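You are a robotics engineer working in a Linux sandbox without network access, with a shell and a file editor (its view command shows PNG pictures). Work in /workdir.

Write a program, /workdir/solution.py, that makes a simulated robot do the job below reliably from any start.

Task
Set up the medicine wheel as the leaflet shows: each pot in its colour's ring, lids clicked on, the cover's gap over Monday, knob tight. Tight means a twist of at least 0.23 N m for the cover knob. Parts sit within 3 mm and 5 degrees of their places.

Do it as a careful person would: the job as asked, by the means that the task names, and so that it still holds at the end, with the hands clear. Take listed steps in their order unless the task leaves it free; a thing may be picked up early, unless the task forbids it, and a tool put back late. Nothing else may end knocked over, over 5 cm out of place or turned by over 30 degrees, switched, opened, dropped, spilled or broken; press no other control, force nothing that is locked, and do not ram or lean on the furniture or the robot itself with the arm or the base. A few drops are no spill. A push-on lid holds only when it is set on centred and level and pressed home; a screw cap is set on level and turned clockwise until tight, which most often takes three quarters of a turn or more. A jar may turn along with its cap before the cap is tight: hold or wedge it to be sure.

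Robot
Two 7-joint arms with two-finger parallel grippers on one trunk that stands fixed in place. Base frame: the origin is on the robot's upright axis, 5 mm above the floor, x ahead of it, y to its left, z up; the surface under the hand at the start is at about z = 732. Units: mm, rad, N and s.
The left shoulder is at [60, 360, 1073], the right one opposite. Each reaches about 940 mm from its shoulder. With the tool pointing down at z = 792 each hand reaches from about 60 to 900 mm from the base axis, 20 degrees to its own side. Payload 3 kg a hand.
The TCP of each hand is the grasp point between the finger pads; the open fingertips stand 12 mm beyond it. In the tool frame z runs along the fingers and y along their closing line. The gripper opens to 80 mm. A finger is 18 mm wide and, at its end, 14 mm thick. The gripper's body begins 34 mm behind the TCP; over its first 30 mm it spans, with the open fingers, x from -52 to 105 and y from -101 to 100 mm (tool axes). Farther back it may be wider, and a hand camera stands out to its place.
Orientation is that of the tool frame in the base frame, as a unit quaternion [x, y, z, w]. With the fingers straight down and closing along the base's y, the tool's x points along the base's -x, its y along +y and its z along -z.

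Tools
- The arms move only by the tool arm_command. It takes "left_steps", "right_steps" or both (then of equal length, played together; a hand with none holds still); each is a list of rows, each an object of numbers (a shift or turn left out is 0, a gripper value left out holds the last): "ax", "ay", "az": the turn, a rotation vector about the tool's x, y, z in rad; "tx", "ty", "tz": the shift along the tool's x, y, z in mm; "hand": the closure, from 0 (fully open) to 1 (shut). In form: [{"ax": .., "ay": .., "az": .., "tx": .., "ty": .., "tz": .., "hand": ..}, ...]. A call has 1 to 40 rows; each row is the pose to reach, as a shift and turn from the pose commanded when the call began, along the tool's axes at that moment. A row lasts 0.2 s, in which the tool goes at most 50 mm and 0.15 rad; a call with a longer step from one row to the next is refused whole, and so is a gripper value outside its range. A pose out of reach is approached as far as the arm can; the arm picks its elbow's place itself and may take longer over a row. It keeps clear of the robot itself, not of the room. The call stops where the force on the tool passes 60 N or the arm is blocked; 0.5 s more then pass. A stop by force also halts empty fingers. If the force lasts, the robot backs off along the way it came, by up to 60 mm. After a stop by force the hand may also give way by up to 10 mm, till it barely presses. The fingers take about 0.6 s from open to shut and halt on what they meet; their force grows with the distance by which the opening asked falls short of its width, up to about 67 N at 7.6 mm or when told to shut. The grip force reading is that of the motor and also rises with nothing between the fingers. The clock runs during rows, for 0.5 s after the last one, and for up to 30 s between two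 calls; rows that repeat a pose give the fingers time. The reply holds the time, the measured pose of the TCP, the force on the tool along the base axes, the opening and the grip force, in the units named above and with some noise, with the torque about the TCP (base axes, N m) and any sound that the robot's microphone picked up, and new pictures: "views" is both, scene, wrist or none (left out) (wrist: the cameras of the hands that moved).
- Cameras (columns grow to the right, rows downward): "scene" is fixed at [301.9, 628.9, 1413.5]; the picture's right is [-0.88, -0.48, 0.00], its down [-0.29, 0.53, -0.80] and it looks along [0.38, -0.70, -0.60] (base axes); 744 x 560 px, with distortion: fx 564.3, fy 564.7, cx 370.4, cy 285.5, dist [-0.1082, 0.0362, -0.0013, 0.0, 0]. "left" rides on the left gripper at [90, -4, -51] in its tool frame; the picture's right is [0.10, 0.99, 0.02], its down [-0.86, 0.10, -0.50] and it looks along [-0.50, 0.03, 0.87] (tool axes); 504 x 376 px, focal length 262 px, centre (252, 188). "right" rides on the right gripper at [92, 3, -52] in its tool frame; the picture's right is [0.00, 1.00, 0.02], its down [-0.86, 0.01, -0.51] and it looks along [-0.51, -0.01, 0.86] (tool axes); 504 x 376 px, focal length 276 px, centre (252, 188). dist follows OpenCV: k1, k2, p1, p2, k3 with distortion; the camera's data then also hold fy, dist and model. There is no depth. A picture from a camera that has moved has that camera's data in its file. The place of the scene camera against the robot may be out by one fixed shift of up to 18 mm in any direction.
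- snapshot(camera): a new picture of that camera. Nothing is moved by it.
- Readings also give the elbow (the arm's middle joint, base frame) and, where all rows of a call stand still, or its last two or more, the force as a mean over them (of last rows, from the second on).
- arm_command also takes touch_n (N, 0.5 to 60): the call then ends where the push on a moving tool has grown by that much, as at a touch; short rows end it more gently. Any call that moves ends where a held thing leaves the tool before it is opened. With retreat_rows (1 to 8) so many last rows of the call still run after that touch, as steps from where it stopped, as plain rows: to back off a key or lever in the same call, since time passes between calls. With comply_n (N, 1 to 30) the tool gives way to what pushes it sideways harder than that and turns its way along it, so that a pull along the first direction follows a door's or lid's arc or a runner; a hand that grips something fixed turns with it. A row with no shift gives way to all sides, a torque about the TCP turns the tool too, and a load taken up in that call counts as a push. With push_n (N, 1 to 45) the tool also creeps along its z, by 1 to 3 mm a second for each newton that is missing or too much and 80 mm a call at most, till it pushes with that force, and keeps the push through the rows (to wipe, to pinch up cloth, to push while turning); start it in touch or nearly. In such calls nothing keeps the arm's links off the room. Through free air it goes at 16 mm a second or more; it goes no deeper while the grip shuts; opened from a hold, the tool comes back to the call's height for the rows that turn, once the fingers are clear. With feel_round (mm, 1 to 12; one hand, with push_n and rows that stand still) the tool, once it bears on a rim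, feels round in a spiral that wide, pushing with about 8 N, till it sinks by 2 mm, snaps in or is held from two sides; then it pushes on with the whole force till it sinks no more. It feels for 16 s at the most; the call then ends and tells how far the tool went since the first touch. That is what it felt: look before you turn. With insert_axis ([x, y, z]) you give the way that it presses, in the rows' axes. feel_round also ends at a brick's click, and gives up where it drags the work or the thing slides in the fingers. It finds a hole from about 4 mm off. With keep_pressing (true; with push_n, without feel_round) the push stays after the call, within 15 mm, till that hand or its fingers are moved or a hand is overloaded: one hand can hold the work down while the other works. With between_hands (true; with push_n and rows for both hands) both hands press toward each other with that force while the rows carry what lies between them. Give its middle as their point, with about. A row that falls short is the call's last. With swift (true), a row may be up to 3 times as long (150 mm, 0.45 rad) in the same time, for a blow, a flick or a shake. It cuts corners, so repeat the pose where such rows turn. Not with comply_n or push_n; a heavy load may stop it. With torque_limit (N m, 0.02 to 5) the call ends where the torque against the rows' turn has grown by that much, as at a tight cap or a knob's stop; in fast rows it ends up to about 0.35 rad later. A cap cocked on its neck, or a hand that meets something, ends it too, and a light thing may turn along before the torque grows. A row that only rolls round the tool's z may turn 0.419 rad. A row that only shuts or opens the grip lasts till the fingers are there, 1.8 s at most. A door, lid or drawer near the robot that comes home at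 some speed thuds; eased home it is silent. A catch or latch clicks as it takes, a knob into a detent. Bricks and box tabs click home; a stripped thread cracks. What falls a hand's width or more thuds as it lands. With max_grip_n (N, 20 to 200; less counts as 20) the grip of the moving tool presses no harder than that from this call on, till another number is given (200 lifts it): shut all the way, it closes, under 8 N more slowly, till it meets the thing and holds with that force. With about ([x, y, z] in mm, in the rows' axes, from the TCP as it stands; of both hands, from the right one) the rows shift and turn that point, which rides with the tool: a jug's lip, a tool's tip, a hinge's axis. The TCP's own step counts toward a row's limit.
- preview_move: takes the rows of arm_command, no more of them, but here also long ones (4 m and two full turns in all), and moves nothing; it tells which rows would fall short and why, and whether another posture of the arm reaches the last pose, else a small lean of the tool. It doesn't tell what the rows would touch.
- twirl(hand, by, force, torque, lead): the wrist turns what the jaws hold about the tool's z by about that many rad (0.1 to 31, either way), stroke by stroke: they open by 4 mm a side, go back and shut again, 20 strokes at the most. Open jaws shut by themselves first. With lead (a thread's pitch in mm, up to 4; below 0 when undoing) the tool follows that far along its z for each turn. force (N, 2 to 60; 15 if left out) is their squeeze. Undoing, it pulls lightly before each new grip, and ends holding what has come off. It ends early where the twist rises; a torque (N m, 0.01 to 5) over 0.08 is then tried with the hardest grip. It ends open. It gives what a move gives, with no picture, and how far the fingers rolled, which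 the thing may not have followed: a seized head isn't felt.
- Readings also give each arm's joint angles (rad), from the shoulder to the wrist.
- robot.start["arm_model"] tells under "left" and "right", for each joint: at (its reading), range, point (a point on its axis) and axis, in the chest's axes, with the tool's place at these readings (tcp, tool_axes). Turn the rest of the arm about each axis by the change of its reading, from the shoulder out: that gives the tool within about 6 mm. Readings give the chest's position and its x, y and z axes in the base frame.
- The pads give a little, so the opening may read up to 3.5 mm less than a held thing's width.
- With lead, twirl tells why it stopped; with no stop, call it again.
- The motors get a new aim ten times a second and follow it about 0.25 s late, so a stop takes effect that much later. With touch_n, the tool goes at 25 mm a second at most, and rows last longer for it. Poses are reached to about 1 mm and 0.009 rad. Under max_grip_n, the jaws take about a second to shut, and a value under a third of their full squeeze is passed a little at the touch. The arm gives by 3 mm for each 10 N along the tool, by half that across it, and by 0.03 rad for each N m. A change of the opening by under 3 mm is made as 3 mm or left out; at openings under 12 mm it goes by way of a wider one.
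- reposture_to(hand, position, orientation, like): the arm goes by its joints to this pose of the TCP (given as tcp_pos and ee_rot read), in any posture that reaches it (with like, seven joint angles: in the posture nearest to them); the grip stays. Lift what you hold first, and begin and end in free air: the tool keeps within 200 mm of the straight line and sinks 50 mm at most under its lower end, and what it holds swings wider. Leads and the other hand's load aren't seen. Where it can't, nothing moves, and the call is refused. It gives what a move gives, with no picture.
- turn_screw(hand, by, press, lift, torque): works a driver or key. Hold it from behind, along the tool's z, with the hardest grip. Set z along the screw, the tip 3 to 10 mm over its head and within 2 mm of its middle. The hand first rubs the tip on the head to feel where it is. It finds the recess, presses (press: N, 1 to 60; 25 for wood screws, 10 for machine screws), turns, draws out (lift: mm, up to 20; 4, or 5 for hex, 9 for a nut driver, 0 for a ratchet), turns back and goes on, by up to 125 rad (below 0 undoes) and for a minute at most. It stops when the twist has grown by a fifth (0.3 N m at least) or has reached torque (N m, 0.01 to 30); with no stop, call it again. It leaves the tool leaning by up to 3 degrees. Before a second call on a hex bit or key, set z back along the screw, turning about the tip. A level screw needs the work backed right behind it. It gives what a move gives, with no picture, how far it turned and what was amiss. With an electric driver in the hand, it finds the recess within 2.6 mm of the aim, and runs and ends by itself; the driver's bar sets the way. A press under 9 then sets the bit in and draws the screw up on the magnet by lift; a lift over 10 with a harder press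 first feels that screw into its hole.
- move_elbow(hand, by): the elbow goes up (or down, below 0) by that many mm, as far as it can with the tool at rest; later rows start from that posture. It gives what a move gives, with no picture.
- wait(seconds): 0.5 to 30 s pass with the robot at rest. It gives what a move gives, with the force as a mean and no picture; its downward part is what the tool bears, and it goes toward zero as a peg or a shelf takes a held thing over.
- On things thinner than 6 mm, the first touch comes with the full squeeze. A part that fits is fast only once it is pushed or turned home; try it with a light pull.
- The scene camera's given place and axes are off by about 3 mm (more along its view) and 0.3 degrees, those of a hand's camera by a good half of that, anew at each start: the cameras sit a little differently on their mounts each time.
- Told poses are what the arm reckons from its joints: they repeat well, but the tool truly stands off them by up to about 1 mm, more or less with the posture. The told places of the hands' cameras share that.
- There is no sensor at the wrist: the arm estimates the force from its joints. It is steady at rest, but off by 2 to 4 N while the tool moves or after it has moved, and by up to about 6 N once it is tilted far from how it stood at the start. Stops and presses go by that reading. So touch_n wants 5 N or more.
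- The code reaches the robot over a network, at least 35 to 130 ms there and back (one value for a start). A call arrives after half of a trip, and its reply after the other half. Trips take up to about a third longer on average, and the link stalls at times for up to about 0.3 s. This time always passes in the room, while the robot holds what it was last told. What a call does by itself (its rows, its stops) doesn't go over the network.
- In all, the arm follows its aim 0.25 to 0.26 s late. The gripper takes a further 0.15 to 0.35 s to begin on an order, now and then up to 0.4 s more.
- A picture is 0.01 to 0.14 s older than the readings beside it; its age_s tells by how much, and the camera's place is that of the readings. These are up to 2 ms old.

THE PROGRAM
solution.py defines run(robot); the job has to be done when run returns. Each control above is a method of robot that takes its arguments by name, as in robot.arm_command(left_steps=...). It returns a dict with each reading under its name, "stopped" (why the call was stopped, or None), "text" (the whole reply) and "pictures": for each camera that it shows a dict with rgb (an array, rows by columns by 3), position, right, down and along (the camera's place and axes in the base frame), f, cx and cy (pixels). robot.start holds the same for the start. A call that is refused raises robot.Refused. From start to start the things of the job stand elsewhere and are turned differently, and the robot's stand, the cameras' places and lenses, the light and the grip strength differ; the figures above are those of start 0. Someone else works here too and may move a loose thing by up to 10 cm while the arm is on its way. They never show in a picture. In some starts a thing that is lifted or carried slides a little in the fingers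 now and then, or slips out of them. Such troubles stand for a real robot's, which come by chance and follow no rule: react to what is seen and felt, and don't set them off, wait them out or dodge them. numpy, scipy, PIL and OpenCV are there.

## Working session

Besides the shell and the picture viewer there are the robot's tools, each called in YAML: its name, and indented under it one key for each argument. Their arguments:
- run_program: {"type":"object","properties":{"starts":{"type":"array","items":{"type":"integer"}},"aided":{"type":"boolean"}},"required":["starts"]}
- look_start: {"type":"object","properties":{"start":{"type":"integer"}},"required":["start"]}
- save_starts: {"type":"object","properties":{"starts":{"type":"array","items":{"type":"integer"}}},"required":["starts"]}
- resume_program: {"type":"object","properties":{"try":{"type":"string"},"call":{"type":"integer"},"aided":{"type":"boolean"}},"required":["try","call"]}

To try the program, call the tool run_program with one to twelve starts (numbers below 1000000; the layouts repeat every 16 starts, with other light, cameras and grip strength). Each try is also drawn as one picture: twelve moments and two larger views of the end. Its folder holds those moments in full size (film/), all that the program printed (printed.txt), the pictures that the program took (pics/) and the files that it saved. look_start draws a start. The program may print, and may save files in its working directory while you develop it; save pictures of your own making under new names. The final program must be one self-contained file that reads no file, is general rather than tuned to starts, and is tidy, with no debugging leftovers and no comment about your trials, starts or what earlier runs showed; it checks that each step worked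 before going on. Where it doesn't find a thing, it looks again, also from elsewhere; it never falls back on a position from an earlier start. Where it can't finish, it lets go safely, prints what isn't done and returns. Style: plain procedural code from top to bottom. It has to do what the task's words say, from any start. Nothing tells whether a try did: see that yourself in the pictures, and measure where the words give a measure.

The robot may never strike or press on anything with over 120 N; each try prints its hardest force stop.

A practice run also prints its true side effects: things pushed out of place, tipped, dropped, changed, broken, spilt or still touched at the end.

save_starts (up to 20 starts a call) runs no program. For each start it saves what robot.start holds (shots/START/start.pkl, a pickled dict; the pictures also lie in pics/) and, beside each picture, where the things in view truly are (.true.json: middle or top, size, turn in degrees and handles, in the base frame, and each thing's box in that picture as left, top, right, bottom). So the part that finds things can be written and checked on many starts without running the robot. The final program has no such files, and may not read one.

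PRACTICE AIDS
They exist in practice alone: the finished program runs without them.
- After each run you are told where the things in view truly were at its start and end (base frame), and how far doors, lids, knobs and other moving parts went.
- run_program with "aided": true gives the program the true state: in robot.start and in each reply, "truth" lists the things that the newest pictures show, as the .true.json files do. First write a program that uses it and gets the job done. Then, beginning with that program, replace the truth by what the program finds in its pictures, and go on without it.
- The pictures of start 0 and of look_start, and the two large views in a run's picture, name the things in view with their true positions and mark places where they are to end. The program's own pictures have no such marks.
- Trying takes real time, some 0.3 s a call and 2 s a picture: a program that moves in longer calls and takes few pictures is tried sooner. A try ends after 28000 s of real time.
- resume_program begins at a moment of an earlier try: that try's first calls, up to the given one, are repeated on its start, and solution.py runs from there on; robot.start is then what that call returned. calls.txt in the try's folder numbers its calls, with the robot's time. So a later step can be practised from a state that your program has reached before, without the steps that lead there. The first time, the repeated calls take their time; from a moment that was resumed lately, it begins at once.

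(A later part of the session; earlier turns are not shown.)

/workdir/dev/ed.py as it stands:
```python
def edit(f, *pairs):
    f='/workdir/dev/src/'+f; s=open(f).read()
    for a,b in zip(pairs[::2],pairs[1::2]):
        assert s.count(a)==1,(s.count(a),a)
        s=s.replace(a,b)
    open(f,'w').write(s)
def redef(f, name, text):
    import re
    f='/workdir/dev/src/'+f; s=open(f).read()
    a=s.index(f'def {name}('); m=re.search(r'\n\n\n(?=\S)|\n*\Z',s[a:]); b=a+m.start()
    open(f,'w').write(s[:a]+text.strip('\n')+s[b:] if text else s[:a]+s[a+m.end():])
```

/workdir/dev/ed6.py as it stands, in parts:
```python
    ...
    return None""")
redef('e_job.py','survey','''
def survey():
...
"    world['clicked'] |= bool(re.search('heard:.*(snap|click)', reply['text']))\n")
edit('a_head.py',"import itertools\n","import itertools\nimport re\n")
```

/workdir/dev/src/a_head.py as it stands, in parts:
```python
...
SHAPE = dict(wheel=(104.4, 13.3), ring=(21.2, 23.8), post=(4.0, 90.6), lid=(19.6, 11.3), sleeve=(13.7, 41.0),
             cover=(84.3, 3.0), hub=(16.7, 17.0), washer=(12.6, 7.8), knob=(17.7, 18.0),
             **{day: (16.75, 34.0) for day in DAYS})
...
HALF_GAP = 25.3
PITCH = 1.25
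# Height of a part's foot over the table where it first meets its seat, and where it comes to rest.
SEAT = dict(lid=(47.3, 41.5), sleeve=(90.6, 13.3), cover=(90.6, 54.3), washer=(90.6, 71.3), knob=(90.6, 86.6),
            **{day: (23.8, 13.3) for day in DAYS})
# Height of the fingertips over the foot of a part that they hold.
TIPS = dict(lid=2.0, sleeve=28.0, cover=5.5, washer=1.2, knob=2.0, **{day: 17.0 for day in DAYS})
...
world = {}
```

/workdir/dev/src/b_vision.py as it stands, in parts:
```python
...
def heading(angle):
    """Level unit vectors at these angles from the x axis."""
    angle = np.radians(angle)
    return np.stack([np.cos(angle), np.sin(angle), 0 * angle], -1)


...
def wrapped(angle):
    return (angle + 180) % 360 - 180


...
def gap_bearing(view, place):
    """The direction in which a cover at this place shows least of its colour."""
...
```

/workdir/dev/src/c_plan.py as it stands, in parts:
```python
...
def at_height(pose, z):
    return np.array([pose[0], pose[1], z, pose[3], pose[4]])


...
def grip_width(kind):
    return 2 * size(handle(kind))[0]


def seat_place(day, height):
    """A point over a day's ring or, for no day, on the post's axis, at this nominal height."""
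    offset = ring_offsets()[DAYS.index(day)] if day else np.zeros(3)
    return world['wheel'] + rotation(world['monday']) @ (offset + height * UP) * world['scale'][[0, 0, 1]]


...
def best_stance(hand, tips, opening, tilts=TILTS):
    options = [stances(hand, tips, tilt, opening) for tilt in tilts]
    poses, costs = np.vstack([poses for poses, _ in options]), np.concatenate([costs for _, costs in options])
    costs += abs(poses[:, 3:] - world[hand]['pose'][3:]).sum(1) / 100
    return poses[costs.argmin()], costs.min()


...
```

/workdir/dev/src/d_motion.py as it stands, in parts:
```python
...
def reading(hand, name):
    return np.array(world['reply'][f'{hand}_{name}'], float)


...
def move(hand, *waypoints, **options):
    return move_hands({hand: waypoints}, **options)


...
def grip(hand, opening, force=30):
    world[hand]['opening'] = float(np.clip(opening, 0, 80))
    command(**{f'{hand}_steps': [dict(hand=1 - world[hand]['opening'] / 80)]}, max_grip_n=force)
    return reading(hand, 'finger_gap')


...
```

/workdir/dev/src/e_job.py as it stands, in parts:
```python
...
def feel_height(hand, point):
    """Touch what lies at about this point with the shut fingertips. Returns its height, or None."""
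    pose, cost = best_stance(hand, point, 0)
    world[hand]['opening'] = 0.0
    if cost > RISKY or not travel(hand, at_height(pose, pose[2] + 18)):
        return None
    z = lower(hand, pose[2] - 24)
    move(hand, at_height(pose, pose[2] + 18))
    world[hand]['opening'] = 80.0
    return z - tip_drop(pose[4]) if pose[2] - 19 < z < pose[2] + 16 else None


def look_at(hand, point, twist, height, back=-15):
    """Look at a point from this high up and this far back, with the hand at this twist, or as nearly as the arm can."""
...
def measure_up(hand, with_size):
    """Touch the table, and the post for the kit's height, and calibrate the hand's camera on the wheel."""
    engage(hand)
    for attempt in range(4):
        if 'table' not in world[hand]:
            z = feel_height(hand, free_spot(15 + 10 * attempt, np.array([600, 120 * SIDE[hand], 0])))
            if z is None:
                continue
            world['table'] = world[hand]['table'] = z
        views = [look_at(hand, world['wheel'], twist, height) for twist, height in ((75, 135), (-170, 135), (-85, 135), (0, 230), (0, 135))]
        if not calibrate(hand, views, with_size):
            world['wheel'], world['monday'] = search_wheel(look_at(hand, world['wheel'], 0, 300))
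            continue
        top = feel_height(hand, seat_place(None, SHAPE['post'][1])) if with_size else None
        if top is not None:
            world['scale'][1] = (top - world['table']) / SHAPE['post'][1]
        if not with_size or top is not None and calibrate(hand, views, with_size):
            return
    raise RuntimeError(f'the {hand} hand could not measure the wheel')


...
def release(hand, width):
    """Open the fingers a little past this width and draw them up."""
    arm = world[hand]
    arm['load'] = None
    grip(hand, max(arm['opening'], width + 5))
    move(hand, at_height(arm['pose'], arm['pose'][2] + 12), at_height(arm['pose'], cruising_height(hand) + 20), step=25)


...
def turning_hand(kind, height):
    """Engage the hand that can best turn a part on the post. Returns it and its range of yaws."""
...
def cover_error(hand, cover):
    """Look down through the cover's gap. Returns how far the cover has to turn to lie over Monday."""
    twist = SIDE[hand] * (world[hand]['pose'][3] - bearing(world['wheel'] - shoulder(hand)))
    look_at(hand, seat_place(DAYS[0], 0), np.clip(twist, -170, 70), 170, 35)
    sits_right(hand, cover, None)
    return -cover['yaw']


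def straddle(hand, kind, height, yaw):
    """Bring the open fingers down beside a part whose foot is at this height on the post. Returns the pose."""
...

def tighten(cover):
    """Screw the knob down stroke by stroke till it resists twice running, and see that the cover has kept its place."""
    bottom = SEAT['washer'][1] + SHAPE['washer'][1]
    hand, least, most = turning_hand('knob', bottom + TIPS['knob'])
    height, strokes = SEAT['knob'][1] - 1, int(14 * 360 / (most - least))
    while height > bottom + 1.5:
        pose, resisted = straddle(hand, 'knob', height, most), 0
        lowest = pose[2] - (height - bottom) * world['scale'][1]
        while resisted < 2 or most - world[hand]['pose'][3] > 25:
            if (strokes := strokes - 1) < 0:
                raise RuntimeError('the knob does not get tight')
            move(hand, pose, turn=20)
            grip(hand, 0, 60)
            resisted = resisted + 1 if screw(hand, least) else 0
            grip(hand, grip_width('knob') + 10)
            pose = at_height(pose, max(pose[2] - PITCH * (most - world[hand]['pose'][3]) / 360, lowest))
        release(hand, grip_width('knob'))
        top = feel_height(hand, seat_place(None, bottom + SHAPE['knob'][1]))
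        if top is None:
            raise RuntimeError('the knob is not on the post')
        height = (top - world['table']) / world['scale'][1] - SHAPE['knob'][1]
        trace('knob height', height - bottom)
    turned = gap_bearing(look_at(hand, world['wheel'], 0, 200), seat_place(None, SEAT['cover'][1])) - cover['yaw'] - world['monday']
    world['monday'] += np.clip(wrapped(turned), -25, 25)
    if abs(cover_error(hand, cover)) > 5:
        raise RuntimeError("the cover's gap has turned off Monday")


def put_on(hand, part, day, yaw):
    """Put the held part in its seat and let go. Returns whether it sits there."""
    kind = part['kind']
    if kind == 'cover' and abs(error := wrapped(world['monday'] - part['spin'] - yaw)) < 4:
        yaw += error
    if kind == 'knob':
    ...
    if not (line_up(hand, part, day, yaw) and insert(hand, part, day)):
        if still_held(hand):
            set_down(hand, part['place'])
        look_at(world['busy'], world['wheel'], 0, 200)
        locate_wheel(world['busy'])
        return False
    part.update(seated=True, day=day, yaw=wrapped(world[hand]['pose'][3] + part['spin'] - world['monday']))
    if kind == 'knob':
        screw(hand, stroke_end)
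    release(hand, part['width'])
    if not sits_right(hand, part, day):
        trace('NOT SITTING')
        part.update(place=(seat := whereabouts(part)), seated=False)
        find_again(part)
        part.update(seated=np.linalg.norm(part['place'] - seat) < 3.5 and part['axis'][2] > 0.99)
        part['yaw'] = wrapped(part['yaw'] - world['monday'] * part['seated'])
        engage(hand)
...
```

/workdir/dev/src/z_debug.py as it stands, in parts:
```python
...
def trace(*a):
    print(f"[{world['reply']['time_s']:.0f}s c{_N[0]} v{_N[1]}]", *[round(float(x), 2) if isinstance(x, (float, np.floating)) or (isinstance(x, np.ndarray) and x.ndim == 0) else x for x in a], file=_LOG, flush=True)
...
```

```bash
cd /workdir/dev; cat > e_tmp.py <<'E'
from ed import *
redef('e_job.py','screw','''
def bear_down(hand, depth):
    """Aim this far under where the hand is; the arm's give makes about 2 N of each mm. Returns that pose."""
    pose = at_height(world[hand]['pose'], reading(hand, 'tcp_pos')[2] - depth)
    move(hand, pose, contact=True)
    return pose


def screw(hand, yaw, depth):
    """Press on the gripped knob and turn it clockwise to this yaw. Returns whether it resisted."""
    pose = bear_down(hand, depth)
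    turn = max(pose[3] - yaw, 1)
    stopped = move(hand, pose - [0, 0, PITCH * turn / 360, turn, 0], contact=True, torque_limit=0.45)
    twist = reading(hand, 'ft_torque')[2]
    trace('stroke', pose[3] - world[hand]['pose'][3], reading(hand, 'tcp_pos'), reading(hand, 'ft_torque'), reading(hand, 'wrist_force'), stopped)
    bear_down(hand, 0)
    return bool(stopped) or twist > TIGHT


def snug(hand):
    """Hold the wheel down by the gripped knob and turn that on in small steps. Returns the twist that it bore."""
    pose, twists = bear_down(hand, 12), [0.0, 0.0]
    for turn in range(3, 45, 3):
        move(hand, pose - [0, 0, 0, turn, 0], contact=True)
        twists.append(reading(hand, 'ft_torque')[2])
        if np.mean(twists[-3:]) > 1.75 * TIGHT:
            break
    trace('SNUG', np.array(twists[2:]), reading(hand, 'wrist_force'), reading(hand, 'tcp_pos') - pose[:3])
    bear_down(hand, 0)
    return np.convolve(twists, np.ones(3) / 3).max()
''')
redef('e_job.py','tighten','''
def tighten(cover):
    """Screw the knob down stroke by stroke till it is tight on the washer, and see that the cover has kept its place."""
    bottom = SEAT['washer'][1] + SHAPE['washer'][1]
    hand, least, most = turning_hand('knob', bottom + TIPS['knob'])
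    height, strokes = SEAT['knob'][1] - 1, 8 + int(12 * 360 / (most - least))
    while height > bottom + 1.5:
        pose, resisted, twist = straddle(hand, 'knob', height, most), False, 0.0
        lowest = pose[2] - (height - bottom) * world['scale'][1]
        while twist < TIGHT:
            if (strokes := strokes - 1) < 0:
                raise RuntimeError('the knob does not get tight')
            move(hand, np.array([*pose[:3], world[hand]['pose'][3], 0]), pose, turn=20)
            if grip(hand, 0, 60) < grip_width('knob') - 6:
                raise RuntimeError('the knob is not on the post')
            if resisted:
                resisted, twist = False, snug(hand)
            else:
                resisted = screw(hand, least, 10)
            grip(hand, grip_width('knob') + 10)
            pose = at_height(pose, max(pose[2] - PITCH * (most - world[hand]['pose'][3]) / 360, lowest))
        release(hand, grip_width('knob'))
        top = feel_height(hand, seat_place(None, bottom + SHAPE['knob'][1]))
        if top is None:
            raise RuntimeError('the knob is not on the post')
        height = (top - world['table']) / world['scale'][1] - SHAPE['knob'][1]
        trace('knob height', height - bottom)
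    gap = gap_bearing(look_at(hand, world['wheel'], 0, 200), seat_place(None, SEAT['cover'][1]))
    trace('base turned', wrapped(gap - cover['yaw'] - world['monday']))
    world['monday'] = gap - cover['yaw']
    if abs(cover_error(hand, cover)) > 5:
        raise RuntimeError("the cover's gap has turned off Monday")
''')
edit('e_job.py',"screw(hand, stroke_end)","screw(hand, stroke_end, 7)",
'''    """Touch what lies at about this point with the shut fingertips. Returns its height, or None."""
    pose, cost = best_stance(hand, point, 0)
''','''    """Touch what lies at about this point with the end of one finger. Returns its height, or None."""
    pose, cost = best_stance(hand, point, 0)
    pose[:3] += 6 * heading(pose[3] + 90)
''',
"""            world['scale'][1] = (top - world['table']) / SHAPE['post'][1]
""","""            world['scale'][1] = (top - world['table']) / SHAPE['post'][1]
            trace('post top', top, top - world['table'])
""")
edit('a_head.py',"PITCH = 1.25\n","PITCH = 1.25\n# The twist in N m that counts as tight: the 0.23 asked for, and a margin for the arm's rough reading.\nTIGHT = 0.43\n")
E
python3 e_tmp.py && ./build.sh; grep -h 'touch_n' runs/013_start64/replies.txt | head -3 | cut -c1-100
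```

```text
1560 /workdir/solution.pygrep: runs/013_start64/replies.txt: No such file or directory
```

```bash
cd /workdir; grep -c 'INJECT\|fit_skip' solution.py; grep -n 'def snug\|^TIGHT' solution.py; df -h /workdir | tail -1
```

```text
0
27:TIGHT = 0.43
1394:def snug(hand):
/dev/vda        252G  8.4G   73G  11% /
```

run_program:
  starts: [96,97,98,99,100,101,102,103,104,105,106,107]
  aided: true

```text
start 96: the program ran to its end; ended at 916 s after 596 calls; force stops 0; side effects: none; picture: runs/017_start96/film.png
truly, at the start (base frame, mm): medicine wheel base middle [717.0, -70.0, 776.0], turned -164.0 degrees; red pot middle [549.0, 131.0, 749.0], turned 94.0 degrees; orange pot middle [857.0, 265.0, 749.0], turned 15.0 degrees; yellow pot middle [757.0, 128.0, 749.0], turned 23.0 degrees; green pot middle [609.0, 289.0, 749.0], turned -124.0 degrees; blue pot middle [643.0, 160.0, 749.0], turned -118.0 degrees; purple pot middle [729.0, 192.0, 749.0], turned -25.0 degrees; pink pot middle [472.0, -113.0, 749.0], turned -123.0 degrees; centre sleeve middle [583.0, -23.0, 752.0], turned 19.0 degrees; slotted cover middle [737.0, -322.0, 741.0], turned 80.0 degrees; thick washer middle [462.0, -287.0, 736.0], turned -85.0 degrees; pot lid middle [553.0, -333.0, 738.0], turned 5.0 degrees; pot lid middle [857.0, -504.0, 738.0], turned 59.0 degrees; pot lid middle [624.0, -557.0, 738.0], turned -146.0 degrees; pot lid middle [559.0, -418.0, 738.0], turned -94.0 degrees; pot lid middle [580.0, -275.0, 738.0], turned 29.0 degrees
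truly, at the end (base frame, mm): medicine wheel base middle [717.0, -70.0, 776.0], turned -164.0 degrees; red pot middle [699.0, -7.0, 762.0], turned 91.0 degrees; orange pot middle [755.0, -16.0, 762.0], turned -32.0 degrees; blue pot middle [706.0, -134.0, 762.0], turned -120.0 degrees; purple pot middle [660.0, -102.0, 762.0], turned -28.0 degrees; pink pot middle [656.0, -45.0, 762.0], turned -123.0 degrees; centre sleeve middle [717.0, -69.0, 765.0], turned 22.0 degrees; slotted cover middle [718.0, -73.0, 794.0], turned -165.0 degrees; pot lid middle [660.0, -102.0, 777.0], turned 2.0 degrees; pot lid middle [706.0, -134.0, 777.0], turned 92.0 degrees; pot lid middle [699.0, -7.0, 777.0], turned -144.0 degrees; pot lid middle [656.0, -45.0, 777.0], turned -56.0 degrees; pot lid middle [760.0, -118.0, 777.0], turned 48.0 degrees; cover knob middle [717.0, -70.0, 818.0], turned 11.0 degrees; book middle [312.0, -601.0, 831.0], turned 99.0 degrees; laundry detergent middle [524.0, 478.0, 881.0], turned 84.0 degrees

start 97: the program ran to its end; ended at 609 s after 431 calls; force stops 0; side effects: week cover is still touched; picture: runs/017_start97/film.png
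truly, at the start (base frame, mm): medicine wheel base middle [625.0, 78.0, 749.0], turned 93.0 degrees; red pot middle [506.0, -40.0, 719.0], turned 89.0 degrees; orange pot middle [613.0, 358.0, 719.0], turned 150.0 degrees; yellow pot middle [435.0, 263.0, 719.0], turned -15.0 degrees; green pot middle [455.0, 309.0, 719.0], turned 56.0 degrees; blue pot middle [377.0, 229.0, 719.0], turned -11.0 degrees; purple pot middle [584.0, 267.0, 719.0], turned 130.0 degrees; pink pot middle [406.0, 122.0, 719.0], turned 24.0 degrees; centre sleeve middle [722.0, 263.0, 722.0], turned 5.0 degrees; slotted cover middle [789.0, -228.0, 710.0], turned 74.0 degrees; thick washer middle [397.0, -12.0, 705.0], turned -107.0 degrees; pot lid middle [474.0, 158.0, 707.0], turned -66.0 degrees; pot lid middle [703.0, 431.0, 707.0], turned 157.0 degrees; pot lid middle [625.0, -366.0, 707.0], turned -96.0 degrees; pot lid middle [420.0, -330.0, 707.0], turned 108.0 degrees; pot lid middle [508.0, -104.0, 707.0], turned 175.0 degrees
truly, at the end (base frame, mm): medicine wheel base middle [625.0, 78.0, 749.0], turned 94.0 degrees; red pot middle [679.0, 81.0, 733.0], turned 89.0 degrees; orange pot middle [661.0, 38.0, 733.0], turned 130.0 degrees; yellow pot middle [616.0, 25.0, 733.0], turned -33.0 degrees; green pot middle [578.0, 52.0, 733.0], turned 32.0 degrees; blue pot middle [574.0, 99.0, 733.0], turned -12.0 degrees; purple pot middle [610.0, 131.0, 733.0], turned 131.0 degrees; pink pot middle [656.0, 123.0, 733.0], turned 24.0 degrees; centre sleeve middle [625.0, 78.0, 736.0], turned -2.0 degrees; slotted cover middle [779.0, -229.0, 1154.0], turned 74.0 degrees; thick washer middle [397.0, -12.0, 705.0], turned -107.0 degrees; pot lid middle [679.0, 81.0, 749.0],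 turned -58.0 degrees; pot lid middle [574.0, 99.0, 749.0], turned 65.0 degrees; pot lid middle [616.0, 25.0, 749.0], turned -97.0 degrees; pot lid middle [656.0, 123.0, 749.0], turned 108.0 degrees; pot lid middle [578.0, 52.0, 749.0], turned 175.0 degrees
Stopped: it found no way there; nothing moved. Not done: cover, washer, knob.
The right hand could not be taken clear: row 1 steps farther than a row can; nothing moved.

start 98: the program ran to its end; ended at 744 s after 474 calls; force stops 0; side effects: week sat lid is still touched; picture: runs/017_start98/film.png
truly, at the start (base frame, mm): medicine wheel base middle [708.0, -113.0, 857.0], turned -110.0 degrees; red pot middle [856.0, 89.0, 828.0], turned -66.0 degrees; orange pot middle [766.0, 210.0, 828.0], turned -126.0 degrees; yellow pot middle [837.0, 205.0, 828.0], turned -90.0 degrees; green pot middle [484.0, 169.0, 828.0], turned -84.0 degrees; blue pot middle [510.0, 229.0, 828.0], turned -145.0 degrees; purple pot middle [752.0, 114.0, 828.0], turned 71.0 degrees; pink pot middle [654.0, 118.0, 828.0], turned -12.0 degrees; centre sleeve middle [458.0, 106.0, 831.0], turned 42.0 degrees; slotted cover middle [834.0, -382.0, 819.0], turned -3.0 degrees; thick washer middle [659.0, -386.0, 814.0], turned 78.0 degrees; pot lid middle [515.0, -24.0, 816.0], turned 73.0 degrees; pot lid middle [394.0, -253.0, 816.0], turned 82.0 degrees; pot lid middle [551.0, -508.0, 816.0], turned -156.0 degrees; pot lid middle [533.0, -347.0, 816.0], turned -23.0 degrees; pot lid middle [546.0, -265.0, 816.0], turned -175.0 degrees
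truly, at the end (base frame, mm): medicine wheel base middle [709.0, -114.0, 857.0], turned -109.0 degrees; red pot middle [651.0, -93.0, 842.0], turned -107.0 degrees; orange pot middle [688.0, -56.0, 842.0], turned -126.0 degrees; yellow pot middle [741.0, -62.0, 842.0], turned -97.0 degrees; green pot middle [769.0, -108.0, 842.0], turned -66.0 degrees; blue pot middle [752.0, -158.0, 842.0], turned -165.0 degrees; purple pot middle [701.0, -176.0, 842.0], turned 93.0 degrees; pink pot middle [656.0, -147.0, 842.0], turned -11.0 degrees; centre sleeve middle [458.0, 106.0, 831.0], turned 42.0 degrees; slotted cover middle [834.0, -382.0, 819.0], turned -3.0 degrees; thick washer middle [659.0, -386.0, 814.0], turned 78.0 degrees; pot lid middle [752.0, -158.0, 858.0], turned 73.0 degrees; pot lid middle [701.0, -176.0, 858.0], turned 83.0 degrees; pot lid middle [769.0, -108.0, 858.0], turned -156.0 degrees; pot lid middle [741.0, -62.0, 858.0], turned -22.0 degrees; pot lid middle [688.0, -56.0, 858.0], turned -174.0 degrees
Stopped: it found no way there; nothing moved. Not done: lids, sleeve, cover, washer, knob.
The left hand could not be taken clear: row 1 steps farther than a row can; nothing moved.

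start 99: the program ran to its end; ended at 904 s after 573 calls; force stops 0; side effects: none; picture: runs/017_start99/film.png
truly, at the start (base frame, mm): medicine wheel base middle [551.0, -21.0, 810.0], turned -163.0 degrees; red pot middle [540.0, 276.0, 781.0], turned -143.0 degrees; orange pot middle [627.0, 147.0, 781.0], turned -32.0 degrees; yellow pot middle [815.0, -151.0, 781.0], turned -41.0 degrees; green pot middle [658.0, 329.0, 781.0], turned 119.0 degrees; blue pot middle [797.0, -38.0, 781.0], turned -102.0 degrees; purple pot middle [717.0, -26.0, 781.0], turned -5.0 degrees; pink pot middle [689.0, 172.0, 781.0], turned 67.0 degrees; centre sleeve middle [735.0, 195.0, 785.0], turned 89.0 degrees; slotted cover middle [776.0, -345.0, 773.0], turned -84.0 degrees; thick washer middle [586.0, -342.0, 768.0], turned -94.0 degrees; pot lid middle [522.0, -237.0, 770.0], turned 171.0 degrees; pot lid middle [845.0, -243.0, 770.0], turned 50.0 degrees; pot lid middle [748.0, -131.0, 770.0], turned 23.0 degrees; pot lid middle [604.0, -265.0, 770.0], turned 158.0 degrees; pot lid middle [809.0, 103.0, 770.0], turned -142.0 degrees
truly, at the end (base frame, mm): medicine wheel base middle [552.0, -21.0, 810.0], turned -162.0 degrees; red pot middle [534.0, 37.0, 795.0], turned -143.0 degrees; orange pot middle [586.0, 30.0, 795.0], turned -33.0 degrees; green pot middle [594.0, -66.0, 795.0], turned 118.0 degrees; blue pot middle [544.0, -82.0, 795.0], turned -95.0 degrees; purple pot middle [499.0, -52.0, 795.0], turned -1.0 degrees; pink pot middle [495.0, 0.0, 795.0], turned 67.0 degrees; centre sleeve middle [552.0, -21.0, 798.0], turned 89.0 degrees; slotted cover middle [553.0, -25.0, 827.0], turned -162.0 degrees; thick washer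 middle [552.0, -21.0, 840.0], turned -93.0 degrees; pot lid middle [544.0, -82.0, 810.0], turned 170.0 degrees; pot lid middle [586.0, 30.0, 810.0], turned 178.0 degrees; pot lid middle [534.0, 37.0, 810.0], turned 23.0 degrees; pot lid middle [495.0, 0.0, 810.0], turned 178.0 degrees; pot lid middle [499.0, -52.0, 810.0], turned 78.0 degrees; cover knob middle [552.0, -21.0, 853.0], turned -27.0 degrees

start 100: the program ran to its end; ended at 809 s after 546 calls; force stops 0; side effects: none; picture: runs/017_start100/film.png
truly, at the start (base frame, mm): medicine wheel base middle [440.0, -24.0, 829.0], turned -172.0 degrees; red pot middle [721.0, 105.0, 798.0], turned -40.0 degrees; orange pot middle [720.0, 218.0, 798.0], turned 26.0 degrees; yellow pot middle [529.0, 316.0, 798.0], turned 38.0 degrees; green pot middle [623.0, 35.0, 798.0], turned 61.0 degrees; blue pot middle [502.0, 182.0, 798.0], turned -24.0 degrees; purple pot middle [676.0, 260.0, 798.0], turned -157.0 degrees; pink pot middle [746.0, 278.0, 798.0], turned 36.0 degrees; centre sleeve middle [716.0, 409.0, 802.0], turned 109.0 degrees; slotted cover middle [862.0, -356.0, 789.0], turned 125.0 degrees; thick washer middle [700.0, -330.0, 784.0], turned -75.0 degrees; pot lid middle [798.0, 42.0, 786.0], turned -27.0 degrees; pot lid middle [531.0, -348.0, 786.0], turned 94.0 degrees; pot lid middle [724.0, -59.0, 786.0], turned 30.0 degrees; pot lid middle [638.0, 218.0, 786.0], turned -72.0 degrees; pot lid middle [660.0, -374.0, 786.0], turned -83.0 degrees
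truly, at the end (base frame, mm): medicine wheel base middle [439.0, -24.0, 829.0], turned -171.0 degrees; red pot middle [429.0, 38.0, 813.0], turned -37.0 degrees; orange pot middle [481.0, 22.0, 813.0], turned 25.0 degrees; yellow pot middle [502.0, -29.0, 813.0], turned 34.0 degrees; green pot middle [474.0, -76.0, 813.0], turned 97.0 degrees; blue pot middle [420.0, -85.0, 813.0], turned -24.0 degrees; purple pot middle [381.0, -48.0, 813.0], turned 138.0 degrees; pink pot middle [384.0, 7.0, 813.0], turned 9.0 degrees; centre sleeve middle [439.0, -24.0, 816.0], turned 113.0 degrees; slotted cover middle [440.0, -29.0, 848.0], turned -170.0 degrees; thick washer middle [439.0, -25.0, 861.0], turned -76.0 degrees; pot lid middle [420.0, -85.0, 829.0], turned -11.0 degrees; pot lid middle [381.0, -48.0, 829.0], turned 105.0 degrees; pot lid middle [429.0, 38.0, 829.0], turned 31.0 degrees; pot lid middle [474.0, -76.0, 829.0], turned -70.0 degrees; pot lid middle [384.0, 7.0, 829.0], turned -57.0 degrees

start 101: the program ran to its end; ended at 815 s after 569 calls; force stops 0; side effects: none; picture: runs/017_start101/film.png
truly, at the start (base frame, mm): medicine wheel base middle [752.0, 50.0, 785.0], turned -93.0 degrees; red pot middle [859.0, 431.0, 757.0], turned -129.0 degrees; orange pot middle [890.0, 333.0, 757.0], turned 148.0 degrees; yellow pot middle [538.0, 135.0, 757.0], turned 58.0 degrees; green pot middle [901.0, 233.0, 757.0], turned -120.0 degrees; blue pot middle [635.0, 333.0, 757.0], turned 38.0 degrees; purple pot middle [744.0, 197.0, 757.0], turned 21.0 degrees; pink pot middle [782.0, 335.0, 757.0], turned -4.0 degrees; centre sleeve middle [581.0, 80.0, 760.0], turned -108.0 degrees; slotted cover middle [875.0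, -257.0, 749.0], turned -107.0 degrees; thick washer middle [685.0, -424.0, 744.0], turned 86.0 degrees; pot lid middle [434.0, -284.0, 746.0], turned -63.0 degrees; pot lid middle [500.0, -220.0, 746.0], turned 71.0 degrees; pot lid middle [819.0, 231.0, 746.0], turned 77.0 degrees; pot lid middle [540.0, -315.0, 746.0], turned -33.0 degrees; pot lid middle [535.0, 17.0, 746.0], turned -95.0 degrees
truly, at the end (base frame, mm): medicine wheel base middle [753.0, 50.0, 785.0], turned -93.0 degrees; red pot middle [691.0, 53.0, 770.0], turned -145.0 degrees; orange pot middle [717.0, 101.0, 770.0], turned 159.0 degrees; yellow pot middle [770.0, 110.0, 770.0], turned 46.0 degrees; green pot middle [811.0, 74.0, 770.0], turned 169.0 degrees; purple pot middle [764.0, -12.0, 770.0], turned 10.0 degrees; pink pot middle [712.0, 3.0, 770.0], turned -4.0 degrees; centre sleeve middle [754.0, 50.0, 774.0], turned -108.0 degrees; slotted cover middle [757.0, 49.0, 803.0], turned -92.0 degrees; thick washer middle [753.0, 50.0, 815.0], turned 99.0 degrees; pot lid middle [770.0, 110.0, 786.0], turned 72.0 degrees; pot lid middle [691.0, 53.0, 786.0], turned 106.0 degrees; pot lid middle [712.0, 3.0, 786.0], turned -29.0 degrees; pot lid middle [717.0, 101.0, 786.0], turned -98.0 degrees; pot lid middle [764.0, -12.0, 786.0], turned -130.0 degrees; cover knob middle [753.0, 50.0, 828.0], turned 78.0 degrees

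start 102: the program ran to its end; ended at 881 s after 604 calls; force stops 0; side effects: none; picture: runs/017_start102/film.png
truly, at the start (base frame, mm): medicine wheel base middle [656.0, 17.0, 800.0], turned -80.0 degrees; red pot middle [766.0, 322.0, 773.0], turned -17.0 degrees; orange pot middle [715.0, 204.0, 773.0], turned -164.0 degrees; yellow pot middle [632.0, 246.0, 773.0], turned -46.0 degrees; green pot middle [796.0, 261.0, 773.0], turned 38.0 degrees; blue pot middle [692.0, 386.0, 773.0], turned -88.0 degrees; purple pot middle [444.0, 26.0, 773.0], turned 153.0 degrees; pink pot middle [465.0, 79.0, 773.0], turned 49.0 degrees; centre sleeve middle [480.0, 205.0, 776.0], turned 30.0 degrees; slotted cover middle [866.0, -233.0, 765.0], turned -80.0 degrees; thick washer middle [624.0, -141.0, 760.0], turned -89.0 degrees; pot lid middle [613.0, -279.0, 762.0], turned -2.0 degrees; pot lid middle [469.0, -116.0, 762.0], turned 28.0 degrees; pot lid middle [716.0, -149.0, 762.0], turned -96.0 degrees; pot lid middle [460.0, -273.0, 762.0], turned -8.0 degrees; pot lid middle [797.0, -59.0, 762.0], turned 87.0 degrees
truly, at the end (base frame, mm): medicine wheel base middle [659.0, 16.0, 800.0], turned -80.0 degrees; red pot middle [604.0, 6.0, 786.0], turned -19.0 degrees; orange pot middle [617.0, 53.0, 786.0], turned -162.0 degrees; yellow pot middle [662.0, 73.0, 786.0], turned -40.0 degrees; purple pot middle [682.0, -36.0, 786.0], turned 142.0 degrees; pink pot middle [633.0, -34.0, 786.0], turned 32.0 degrees; centre sleeve middle [660.0, 16.0, 789.0], turned 28.0 degrees; slotted cover middle [663.0, 17.0, 816.0], turned -81.0 degrees; thick washer middle [660.0, 16.0, 828.0], turned -92.0 degrees; pot lid middle [633.0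, -34.0, 800.0], turned -4.0 degrees; pot lid middle [604.0, 6.0, 800.0], turned 141.0 degrees; pot lid middle [617.0, 53.0, 800.0], turned 23.0 degrees; pot lid middle [662.0, 73.0, 800.0], turned 135.0 degrees; cover knob middle [659.0, 16.0, 840.0], turned -8.0 degrees

start 103: the program ran to its end; ended at 823 s after 553 calls; force stops 0; side effects: none; picture: runs/017_start103/film.png
truly, at the start (base frame, mm): medicine wheel base middle [601.0, -138.0, 697.0], turned 57.0 degrees; red pot middle [541.0, 118.0, 671.0], turned -100.0 degrees; orange pot middle [806.0, -47.0, 671.0], turned -72.0 degrees; yellow pot middle [547.0, 35.0, 671.0], turned -17.0 degrees; green pot middle [809.0, -114.0, 671.0], turned -95.0 degrees; blue pot middle [729.0, 265.0, 671.0], turned -90.0 degrees; purple pot middle [769.0, 184.0, 671.0], turned 117.0 degrees; pink pot middle [720.0, 88.0, 671.0], turned -92.0 degrees; centre sleeve middle [560.0, 230.0, 674.0], turned 115.0 degrees; slotted cover middle [885.0, -416.0, 663.0], turned -105.0 degrees; thick washer middle [570.0, -483.0, 659.0], turned 130.0 degrees; pot lid middle [489.0, -303.0, 661.0], turned 88.0 degrees; pot lid middle [418.0, -501.0, 661.0], turned 39.0 degrees; pot lid middle [480.0, -428.0, 661.0], turned -22.0 degrees; pot lid middle [807.0, 127.0, 661.0], turned 174.0 degrees; pot lid middle [620.0, -523.0, 661.0], turned -115.0 degrees
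truly, at the end (base frame, mm): medicine wheel base middle [599.0, -138.0, 697.0], turned 57.0 degrees; red pot middle [647.0, -169.0, 684.0], turned -97.0 degrees; orange pot middle [605.0, -195.0, 684.0], turned -56.0 degrees; yellow pot middle [558.0, -178.0, 684.0], turned -17.0 degrees; green pot middle [541.0, -130.0, 684.0], turned -40.0 degrees; blue pot middle [568.0, -88.0, 684.0], turned -90.0 degrees; purple pot middle [618.0, -83.0, 684.0], turned 117.0 degrees; pink pot middle [653.0, -119.0, 684.0], turned -93.0 degrees; centre sleeve middle [599.0, -138.0, 687.0], turned 114.0 degrees; slotted cover middle [596.0, -136.0, 713.0], turned 57.0 degrees; pot lid middle [541.0, -130.0, 699.0], turned 92.0 degrees; pot lid middle [605.0, -195.0, 698.0], turned 11.0 degrees; pot lid middle [568.0, -88.0, 698.0], turned -19.0 degrees; pot lid middle [647.0, -169.0, 698.0], turned 102.0 degrees; pot lid middle [618.0, -83.0, 698.0], turned -112.0 degrees; pot lid middle [558.0, -178.0, 699.0], turned 76.0 degrees

start 104: the program did not end by itself; ended at 21 s after 28 calls; force stops 0; side effects: none; picture: runs/017_start104/film.png
truly, at the start (base frame, mm): medicine wheel base middle [602.0, 35.0, 853.0], turned 35.0 degrees; red pot middle [809.0, 234.0, 823.0], turned -60.0 degrees; orange pot middle [544.0, 400.0, 823.0], turned 95.0 degrees; yellow pot middle [411.0, 440.0, 823.0], turned 66.0 degrees; green pot middle [901.0, 453.0, 823.0], turned 1.0 degrees; blue pot middle [698.0, 259.0, 823.0], turned -38.0 degrees; purple pot middle [621.0, 311.0, 823.0], turned -108.0 degrees; pink pot middle [613.0, 393.0, 823.0], turned 153.0 degrees; centre sleeve middle [494.0, 278.0, 826.0], turned -154.0 degrees; slotted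 cover middle [900.0, -221.0, 814.0], turned 174.0 degrees; thick washer middle [766.0, -224.0, 808.0], turned 12.0 degrees; pot lid middle [760.0, -122.0, 810.0], turned 113.0 degrees; pot lid middle [671.0, -427.0, 810.0], turned -121.0 degrees; pot lid middle [501.0, -264.0, 810.0], turned -49.0 degrees; pot lid middle [471.0, -350.0, 810.0], turned 135.0 degrees; pot lid middle [803.0, 63.0, 810.0], turned 12.0 degrees
truly, at the end (base frame, mm): medicine wheel base middle [602.0, 35.0, 853.0], turned 35.0 degrees; red pot middle [809.0, 234.0, 823.0], turned -60.0 degrees; orange pot middle [544.0, 400.0, 823.0], turned 95.0 degrees; yellow pot middle [411.0, 440.0, 823.0], turned 66.0 degrees; green pot middle [901.0, 453.0, 823.0], turned 1.0 degrees; blue pot middle [698.0, 259.0, 823.0], turned -38.0 degrees; purple pot middle [621.0, 311.0, 823.0], turned -108.0 degrees; pink pot middle [613.0, 393.0, 823.0], turned 153.0 degrees; centre sleeve middle [494.0, 278.0, 826.0], turned -154.0 degrees; slotted cover middle [900.0, -221.0, 814.0], turned 174.0 degrees; thick washer middle [766.0, -224.0, 808.0], turned 12.0 degrees; pot lid middle [760.0, -122.0, 810.0], turned 113.0 degrees; pot lid middle [671.0, -427.0, 810.0], turned -121.0 degrees; pot lid middle [501.0, -264.0, 810.0], turned -49.0 degrees; pot lid middle [471.0, -350.0, 810.0], turned 135.0 degrees; pot lid middle [803.0, 63.0, 810.0], turned 12.0 degrees

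start 105: the program did not end by itself; ended at 47 s after 55 calls; force stops 0; side effects: none; picture: runs/017_start105/film.png
truly, at the start (base frame, mm): medicine wheel base middle [571.0, 0.0, 731.0], turned -1.0 degrees; red pot middle [503.0, 232.0, 707.0], turned -125.0 degrees; orange pot middle [590.0, 390.0, 707.0], turned 117.0 degrees; yellow pot middle [459.0, 270.0, 707.0], turned 162.0 degrees; green pot middle [694.0, 164.0, 707.0], turned 117.0 degrees; blue pot middle [582.0, 149.0, 707.0], turned 158.0 degrees; purple pot middle [727.0, -42.0, 707.0], turned 154.0 degrees; pink pot middle [634.0, 432.0, 707.0], turned 45.0 degrees; centre sleeve middle [578.0, 265.0, 710.0], turned -6.0 degrees; slotted cover middle [794.0, -230.0, 699.0], turned -48.0 degrees; thick washer middle [698.0, 7.0, 695.0], turned 38.0 degrees; pot lid middle [736.0, 375.0, 697.0], turned -6.0 degrees; pot lid middle [407.0, -85.0, 697.0], turned 129.0 degrees; pot lid middle [609.0, -195.0, 697.0], turned -94.0 degrees; pot lid middle [556.0, -139.0, 697.0], turned -21.0 degrees; pot lid middle [536.0, -381.0, 697.0], turned 5.0 degrees
truly, at the end (base frame, mm): medicine wheel base middle [571.0, 0.0, 731.0], turned -1.0 degrees; red pot middle [503.0, 232.0, 707.0], turned -125.0 degrees; orange pot middle [590.0, 390.0, 707.0], turned 117.0 degrees; yellow pot middle [459.0, 270.0, 707.0], turned 162.0 degrees; green pot middle [694.0, 164.0, 707.0], turned 117.0 degrees; blue pot middle [582.0, 149.0, 707.0], turned 158.0 degrees; purple pot middle [727.0, -42.0, 707.0], turned 154.0 degrees; pink pot middle [634.0, 432.0, 707.0], turned 45.0 degrees; centre sleeve middle [578.0, 265.0, 710.0], turned -6.0 degrees; slotted cover middle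 [794.0, -230.0, 699.0], turned -48.0 degrees; thick washer middle [698.0, 7.0, 695.0], turned 38.0 degrees; pot lid middle [736.0, 375.0, 697.0], turned -6.0 degrees; pot lid middle [407.0, -85.0, 697.0], turned 129.0 degrees; pot lid middle [609.0, -195.0, 697.0], turned -94.0 degrees; pot lid middle [556.0, -139.0, 697.0], turned -21.0 degrees; pot lid middle [536.0, -381.0, 697.0], turned 5.0 degrees

start 106: the program ran to its end; ended at 867 s after 590 calls; force stops 0; side effects: none; picture: runs/017_start106/film.png
truly, at the start (base frame, mm): medicine wheel base middle [617.0, -34.0, 688.0], turned -120.0 degrees; red pot middle [668.0, 224.0, 660.0], turned -31.0 degrees; orange pot middle [548.0, 325.0, 660.0], turned -45.0 degrees; yellow pot middle [450.0, 263.0, 660.0], turned 26.0 degrees; green pot middle [603.0, 156.0, 660.0], turned -65.0 degrees; blue pot middle [725.0, 155.0, 660.0], turned -145.0 degrees; purple pot middle [708.0, 326.0, 660.0], turned -35.0 degrees; pink pot middle [351.0, 54.0, 660.0], turned -123.0 degrees; centre sleeve middle [778.0, 230.0, 663.0], turned 122.0 degrees; slotted cover middle [706.0, -299.0, 652.0], turned -87.0 degrees; thick washer middle [429.0, -429.0, 647.0], turned 25.0 degrees; pot lid middle [475.0, -260.0, 649.0], turned 159.0 degrees; pot lid middle [562.0, -213.0, 649.0], turned -35.0 degrees; pot lid middle [327.0, -202.0, 649.0], turned -117.0 degrees; pot lid middle [557.0, 252.0, 649.0], turned 76.0 degrees; pot lid middle [743.0, 82.0, 649.0], turned 40.0 degrees
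truly, at the end (base frame, mm): medicine wheel base middle [619.0, -36.0, 688.0], turned -118.0 degrees; red pot middle [567.0, -7.0, 673.0], turned -55.0 degrees; orange pot middle [608.0, 22.0, 673.0], turned -104.0 degrees; yellow pot middle [658.0, 9.0, 673.0], turned 33.0 degrees; green pot middle [679.0, -38.0, 673.0], turned -63.0 degrees; blue pot middle [654.0, -83.0, 673.0], turned -173.0 degrees; purple pot middle [604.0, -93.0, 673.0], turned -32.0 degrees; pink pot middle [565.0, -60.0, 673.0], turned -120.0 degrees; centre sleeve middle [619.0, -35.0, 677.0], turned 123.0 degrees; slotted cover middle [622.0, -37.0, 706.0], turned -118.0 degrees; pot lid middle [658.0, 9.0, 689.0], turned 155.0 degrees; pot lid middle [604.0, -93.0, 689.0], turned -36.0 degrees; pot lid middle [567.0, -7.0, 689.0], turned -118.0 degrees; pot lid middle [654.0, -83.0, 689.0], turned 81.0 degrees; pot lid middle [565.0, -60.0, 689.0], turned 8.0 degrees; pot lid middle [679.0, -38.0, 689.0], turned 93.0 degrees

start 107: the program did not end by itself; ended at 15 s after 19 calls; force stops 0; side effects: none; picture: runs/017_start107/film.png
truly, at the start (base frame, mm): medicine wheel base middle [687.0, 72.0, 764.0], turned -15.0 degrees; red pot middle [760.0, 511.0, 735.0], turned -61.0 degrees; orange pot middle [479.0, 211.0, 735.0], turned 15.0 degrees; yellow pot middle [563.0, 333.0, 735.0], turned 150.0 degrees; green pot middle [848.0, 451.0, 735.0], turned 75.0 degrees; blue pot middle [685.0, 505.0, 735.0], turned -92.0 degrees; purple pot middle [419.0, 432.0, 735.0], turned -96.0 degrees; pink pot middle [861.0, 234.0, 735.0], turned 176.0 degrees; centre sleeve middle [808.0, 324.0, 739.0], turned -94.0 degrees; slotted cover middle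 [896.0, -198.0, 727.0], turned 82.0 degrees; thick washer middle [528.0, -78.0, 722.0], turned -94.0 degrees; pot lid middle [484.0, -376.0, 724.0], turned -28.0 degrees; pot lid middle [748.0, -419.0, 724.0], turned 147.0 degrees; pot lid middle [511.0, -161.0, 724.0], turned -153.0 degrees; pot lid middle [738.0, -289.0, 724.0], turned 41.0 degrees; pot lid middle [714.0, -207.0, 724.0], turned 109.0 degrees
truly, at the end (base frame, mm): medicine wheel base middle [687.0, 72.0, 764.0], turned -15.0 degrees; red pot middle [760.0, 511.0, 735.0], turned -61.0 degrees; orange pot middle [479.0, 211.0, 735.0], turned 15.0 degrees; yellow pot middle [563.0, 333.0, 735.0], turned 150.0 degrees; green pot middle [848.0, 451.0, 735.0], turned 75.0 degrees; blue pot middle [685.0, 505.0, 735.0], turned -92.0 degrees; purple pot middle [419.0, 432.0, 735.0], turned -96.0 degrees; pink pot middle [861.0, 234.0, 735.0], turned 176.0 degrees; centre sleeve middle [808.0, 324.0, 739.0], turned -94.0 degrees; slotted cover middle [896.0, -198.0, 727.0], turned 82.0 degrees; thick washer middle [528.0, -78.0, 722.0], turned -94.0 degrees; pot lid middle [484.0, -376.0, 724.0], turned -28.0 degrees; pot lid middle [748.0, -419.0, 724.0], turned 147.0 degrees; pot lid middle [511.0, -161.0, 724.0], turned -153.0 degrees; pot lid middle [738.0, -289.0, 724.0], turned 41.0 degrees; pot lid middle [714.0, -207.0, 724.0], turned 109.0 degrees
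```

```bash
cd /workdir; grep -E 'UNWIND|UNWOUND' runs/017_*/log.txt | cut -c5-200; for s in 97 98; do tail -7 runs/017_start$s/log.txt | cut -c1-200; tail -4 runs/017_start$s/replies.txt | cut -c1-250; done; grep -E 'SNUG|post top|knob height|base turned|LOST|FELT|SET DOWN|NOT SITT|SEARCH|END' runs/017_*/log.txt | cut -c14-190 | sed 's/.log.txt//'
```

```text
/017_start97/log.txt:[95s c78 v48] UNWIND [-0.95 -0.45  1.05  2.04  0.4   1.36  0.11]
/017_start97/log.txt:[95s c79 v48] UNWOUND [-0.157, 0.091, 0.218, 1.721, -0.021, 1.332, 0.066] [650.2, 329.8, 1162.8] 79.4 None
/017_start97/log.txt:[608s c429 v153] UNWIND [ 2.86 -1.09 -1.62  0.69 -1.21  1.9  -0.03]
/017_start98/log.txt:[744s c472 v186] UNWIND [ 2.83 -0.73 -2.01  0.69 -0.72  1.97 -0.95]
/017_start99/log.txt:[710s c484 v164] UNWIND [-2.33  1.26  2.49  2.41 -0.64  1.85  0.38]
/017_start99/log.txt:[710s c485 v164] UNWOUND [-0.037, 0.093, 0.093, 1.637, -0.007, 1.412, 0.061] [650.5, 330.0, 1194.1] 43.2 None
[588s c418 v150] PLAN cover None right [ 792.44 -228.02  718.76   28.03    0.  ] [625.71  79.4  776.24  47.27   0.  ] 1.74 None
[599s c421 v151] part cover [ 792.89 -228.65  700.8 ] 344.16 0.95
[600s c423 v152] part cover [ 792.79 -228.36  700.8 ] 344.03 0.9
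[604s c427 v153] hold cover [-0.34  0.   17.8   0.  ]  0.0 -0.3
[608s c429 v153] UNWIND [ 2.86 -1.09 -1.62  0.69 -1.21  1.9  -0.03]
[608s c429 v153] SET DOWN cover [ 600.   -330.    715.65    0.      0.  ] 0.23 [-0.34  0.   17.8   0.  ]
[608s c429 v153] END cpu 79.92
425 602.6 right 5 {'touch_n': 7} [792.7, -228.7, 718.5] F [-1.7, 1.7, 0.2] T [-0.46, -0.3, 0.11] gap 36.9 q [2.8, -1.374, -2.288, 1.141, -1.03, 1.038, 0.084] []
426 603.8 right 1 {'max_grip_n': 30} [792.7, -228.8, 718.6] F [0.6, 2.6, 0.1] T [-0.32, -0.12, 0.11] gap 29.1 q [2.801, -1.379, -2.285, 1.131, -1.023, 1.049, 0.075] []
428 605.4 right 5 {} [792.6, -228.5, 828.9] F [-1.3, 1.1, -0.5] T [-0.35, -0.38, 0.09] gap 29.1 q [2.721, -1.201, -2.18, 1.246, -0.974, 1.171, 0.091] []
429 608.4 right 8 {} [782.6, -229.8, 1163.1] F [-0.7, 1.0, -0.5] T [-0.29, -0.19, 0.03] gap 29.1 q [2.862, -1.086, -1.623, 0.695, -1.208, 1.904, -0.026] []
[722s c460 v183] PLAN lid red left [726.72 257.69 824.19 -76.     0.  ] [650.33 -93.71 867.34 -83.46   0.  ] 3.12 None
[731s c463 v184] part lid [727.07 258.1  810.  ] 0.0 0.97
[733s c465 v185] part lid [726.75 257.48 810.  ] 0.0 0.91
[739s c470 v186] hold lid [-0.12  0.   14.    0.  ]  -0.4 -0.96
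[744s c472 v186] UNWIND [ 2.83 -0.73 -2.01  0.69 -0.72  1.97 -0.95]
[744s c472 v186] SET DOWN lid [720.  255.  823.1   0.    0. ] 0.26 [-0.12  0.   14.    0.  ]
[744s c472 v186] END cpu 87.77
468 737.6 left 1 {} [726.4, 257.3, 823.6] F [0.0, -0.5, -0.6] T [0.12, -0.06, 0.02] gap 47.0 q [2.56, -0.995, -2.239, 1.641, -0.915, 0.986, -0.677] []
469 738.9 left 1 {'max_grip_n': 30} [726.5, 257.5, 823.6] F [-0.3, -0.3, -0.7] T [0.06, -0.04, -0.01] gap 38.1 q [2.56, -0.995, -2.239, 1.639, -0.915, 0.986, -0.677] []
471 740.5 left 5 {} [726.7, 257.6, 932.4] F [0.4, -0.7, -0.8] T [0.04, 0.18, 0.02] gap 38.1 q [2.485, -0.846, -2.105, 1.639, -0.794, 1.136, -0.731] []
472 743.7 left 9 {} [717.9, 259.7, 1284.8] F [-0.7, 0.2, 0.1] T [0.08, 0.08, -0.07] gap 38.1 q [2.834, -0.735, -2.009, 0.689, -0.719, 1.972, -0.953] []
t100:[116s c90 v53] post top 878.3 98.6
t100:[788s c533 v170] SNUG [0.82 0.87 0.92] [-4.6 -6.2 29.8] [ 0.84  0.59 11.8 ]
t100:[797s c540 v170] knob height 0.21
t100:[803s c542 v171] base turned 1.14
t100:[809s c546 v173] END cpu 73.71
t101:[110s c90 v53] post top 830.2 89.9
t101:[223s c159 v75] FELT pink 1.3 0.29
t101:[270s c198 v87] FELT red 1.3 0.67
t101:[441s c330 v123] FELT lid 1.3 -0.7
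t101:[513s c384 v135] FELT lid 1.3 0.14
t101:[796s c556 v168] SNUG [0.4  0.6  0.66 0.57 0.57 0.79 0.97] [-10.1   2.6  21.3] [ 1.15  0.32 12.  ]
t101:[805s c563 v168] knob height -0.55
t101:[808s c565 v169] base turned 4.01
t101:[815s c569 v171] END cpu 55.17
t102:[110s c90 v53] post top 843.2 86.2
t102:[336s c250 v105] FELT lid 1.3 -0.07
t102:[377s c279 v111] FELT lid 1.3 -0.43
t102:[647s c489 v163] FELT washer 1.3 0.02
t102:[863s c591 v171] SNUG [ 0.35  0.01  0.22  0.07  0.03  0.05 -0.07 -0.08  0.2   0.32  0.43  0.55  0.66  0.46] [-5.1  2.1 12. ] [ 0.19 -0.49  6.7 ]
t102:[872s c598 v171] knob height 0.12
t102:[875s c600 v172] base turned 1.71
t102:[881s c604 v174] END cpu 61.69
t103:[119s c90 v53] post top 739.3 83.2
t103:[279s c195 v87] FELT red 1.3 0.08
t103:[801s c540 v168] SNUG [0.45 0.55 0.58 0.3  0.58 0.44 0.39 0.46 0.43 0.74 0.78 0.93] [-1.2 -4.4 21.2] [ 4.08 -0.11 10.9 ]
t103:[811s c547 v168] knob height -0.08
t103:[816s c549 v169] base turned 1.02
t103:[822s c553 v171] END cpu 60.35
t106:[117s c90 v53] post top 733.1 90.0
t106:[485s c354 v129] FELT lid 1.3 0.55
t106:[845s c577 v171] SNUG [0.58 0.66 0.84 0.7  0.69 0.56 0.61 0.64 0.67 0.46 0.35 0.18 0.36 0.36] [ 1.6 -2.6 16.7] [3.37 0.3  9.6 ]
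t106:[855s c584 v171] knob height -0.16
t106:[860s c586 v172] base turned 0.51
t106:[867s c590 v174] END cpu 77.47
t96:[116s c90 v53] post top 820.5 88.4
t96:[203s c140 v69] FELT pink 1.3 1.49
t96:[329s c234 v99] FELT green 1.3 0.26
t96:[560s c401 v139] SET DOWN lid [495.  -15.  745.6 -56.    0. ] 0.26 [-0.27 -0.   14.    0.  ]
t96:[603s c425 v144] FELT lid 1.3 0.23
t96:[893s c583 v171] SNUG [0.35 0.39 0.57 0.58 0.67 0.77 0.97] [-8.  -3.  24.6] [ 0.98  0.39 11.3 ]
t96:[903s c590 v171] knob height 0.16
t96:[909s c592 v172] base turned 0.36
t96:[916s c596 v174] END cpu 68.1
t97:[126s c92 v53] post top 797.0 96.6
t97:[608s c429 v153] SET DOWN cover [ 600.   -330.    715.65    0.      0.  ] 0.23 [-0.34  0.   17.8   0.  ]
t97:[608s c429 v153] END cpu 79.92
t98:[117s c90 v53] post top 904.5 94.7
t98:[251s c169 v79] LOST green
t98:[271s c179 v83] SEARCH green [542.12 120.73 827.34] [0.01 0.01 1.  ] 0.96
t98:[327s c203 v95] SEARCH red [837.98 141.65 827.56] [-0.08  0.02 -1.  ] 0.99
t98:[374s c229 v104] FELT red 1.3 -0.61
t98:[397s c242 v108] LOST blue
t98:[420s c252 v112] SEARCH blue [511.54 230.44 825.71] [ 0. -0.  1.] 0.99
t98:[506s c307 v131] LOST purple
t98:[525s c317 v135] SEARCH purple [802.53  58.13 826.87] [-0.02  0.01  1.  ] 0.85
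t98:[744s c472 v186] SET DOWN lid [720.  255.  823.1   0.    0. ] 0.26 [-0.12  0.   14.    0.  ]
t98:[744s c472 v186] END cpu 87.77
t99:[116s c90 v53] post top 855.2 91.2
t99:[230s c158 v75] FELT pink 1.3 0.38
t99:[654s c443 v152] FELT cover 1.3 24.2
t99:[660s c446 v152] FELT cover 2.2 0.1
t99:[883s c560 v171] SNUG [0.76 0.79 0.79] [-9.2  6.1 21.3] [ 0.43 -0.02 11.6 ]
t99:[893s c567 v171] knob height -0.14
t99:[897s c569 v172] base turned -0.32
t99:[904s c573 v174] END cpu 80.34
```

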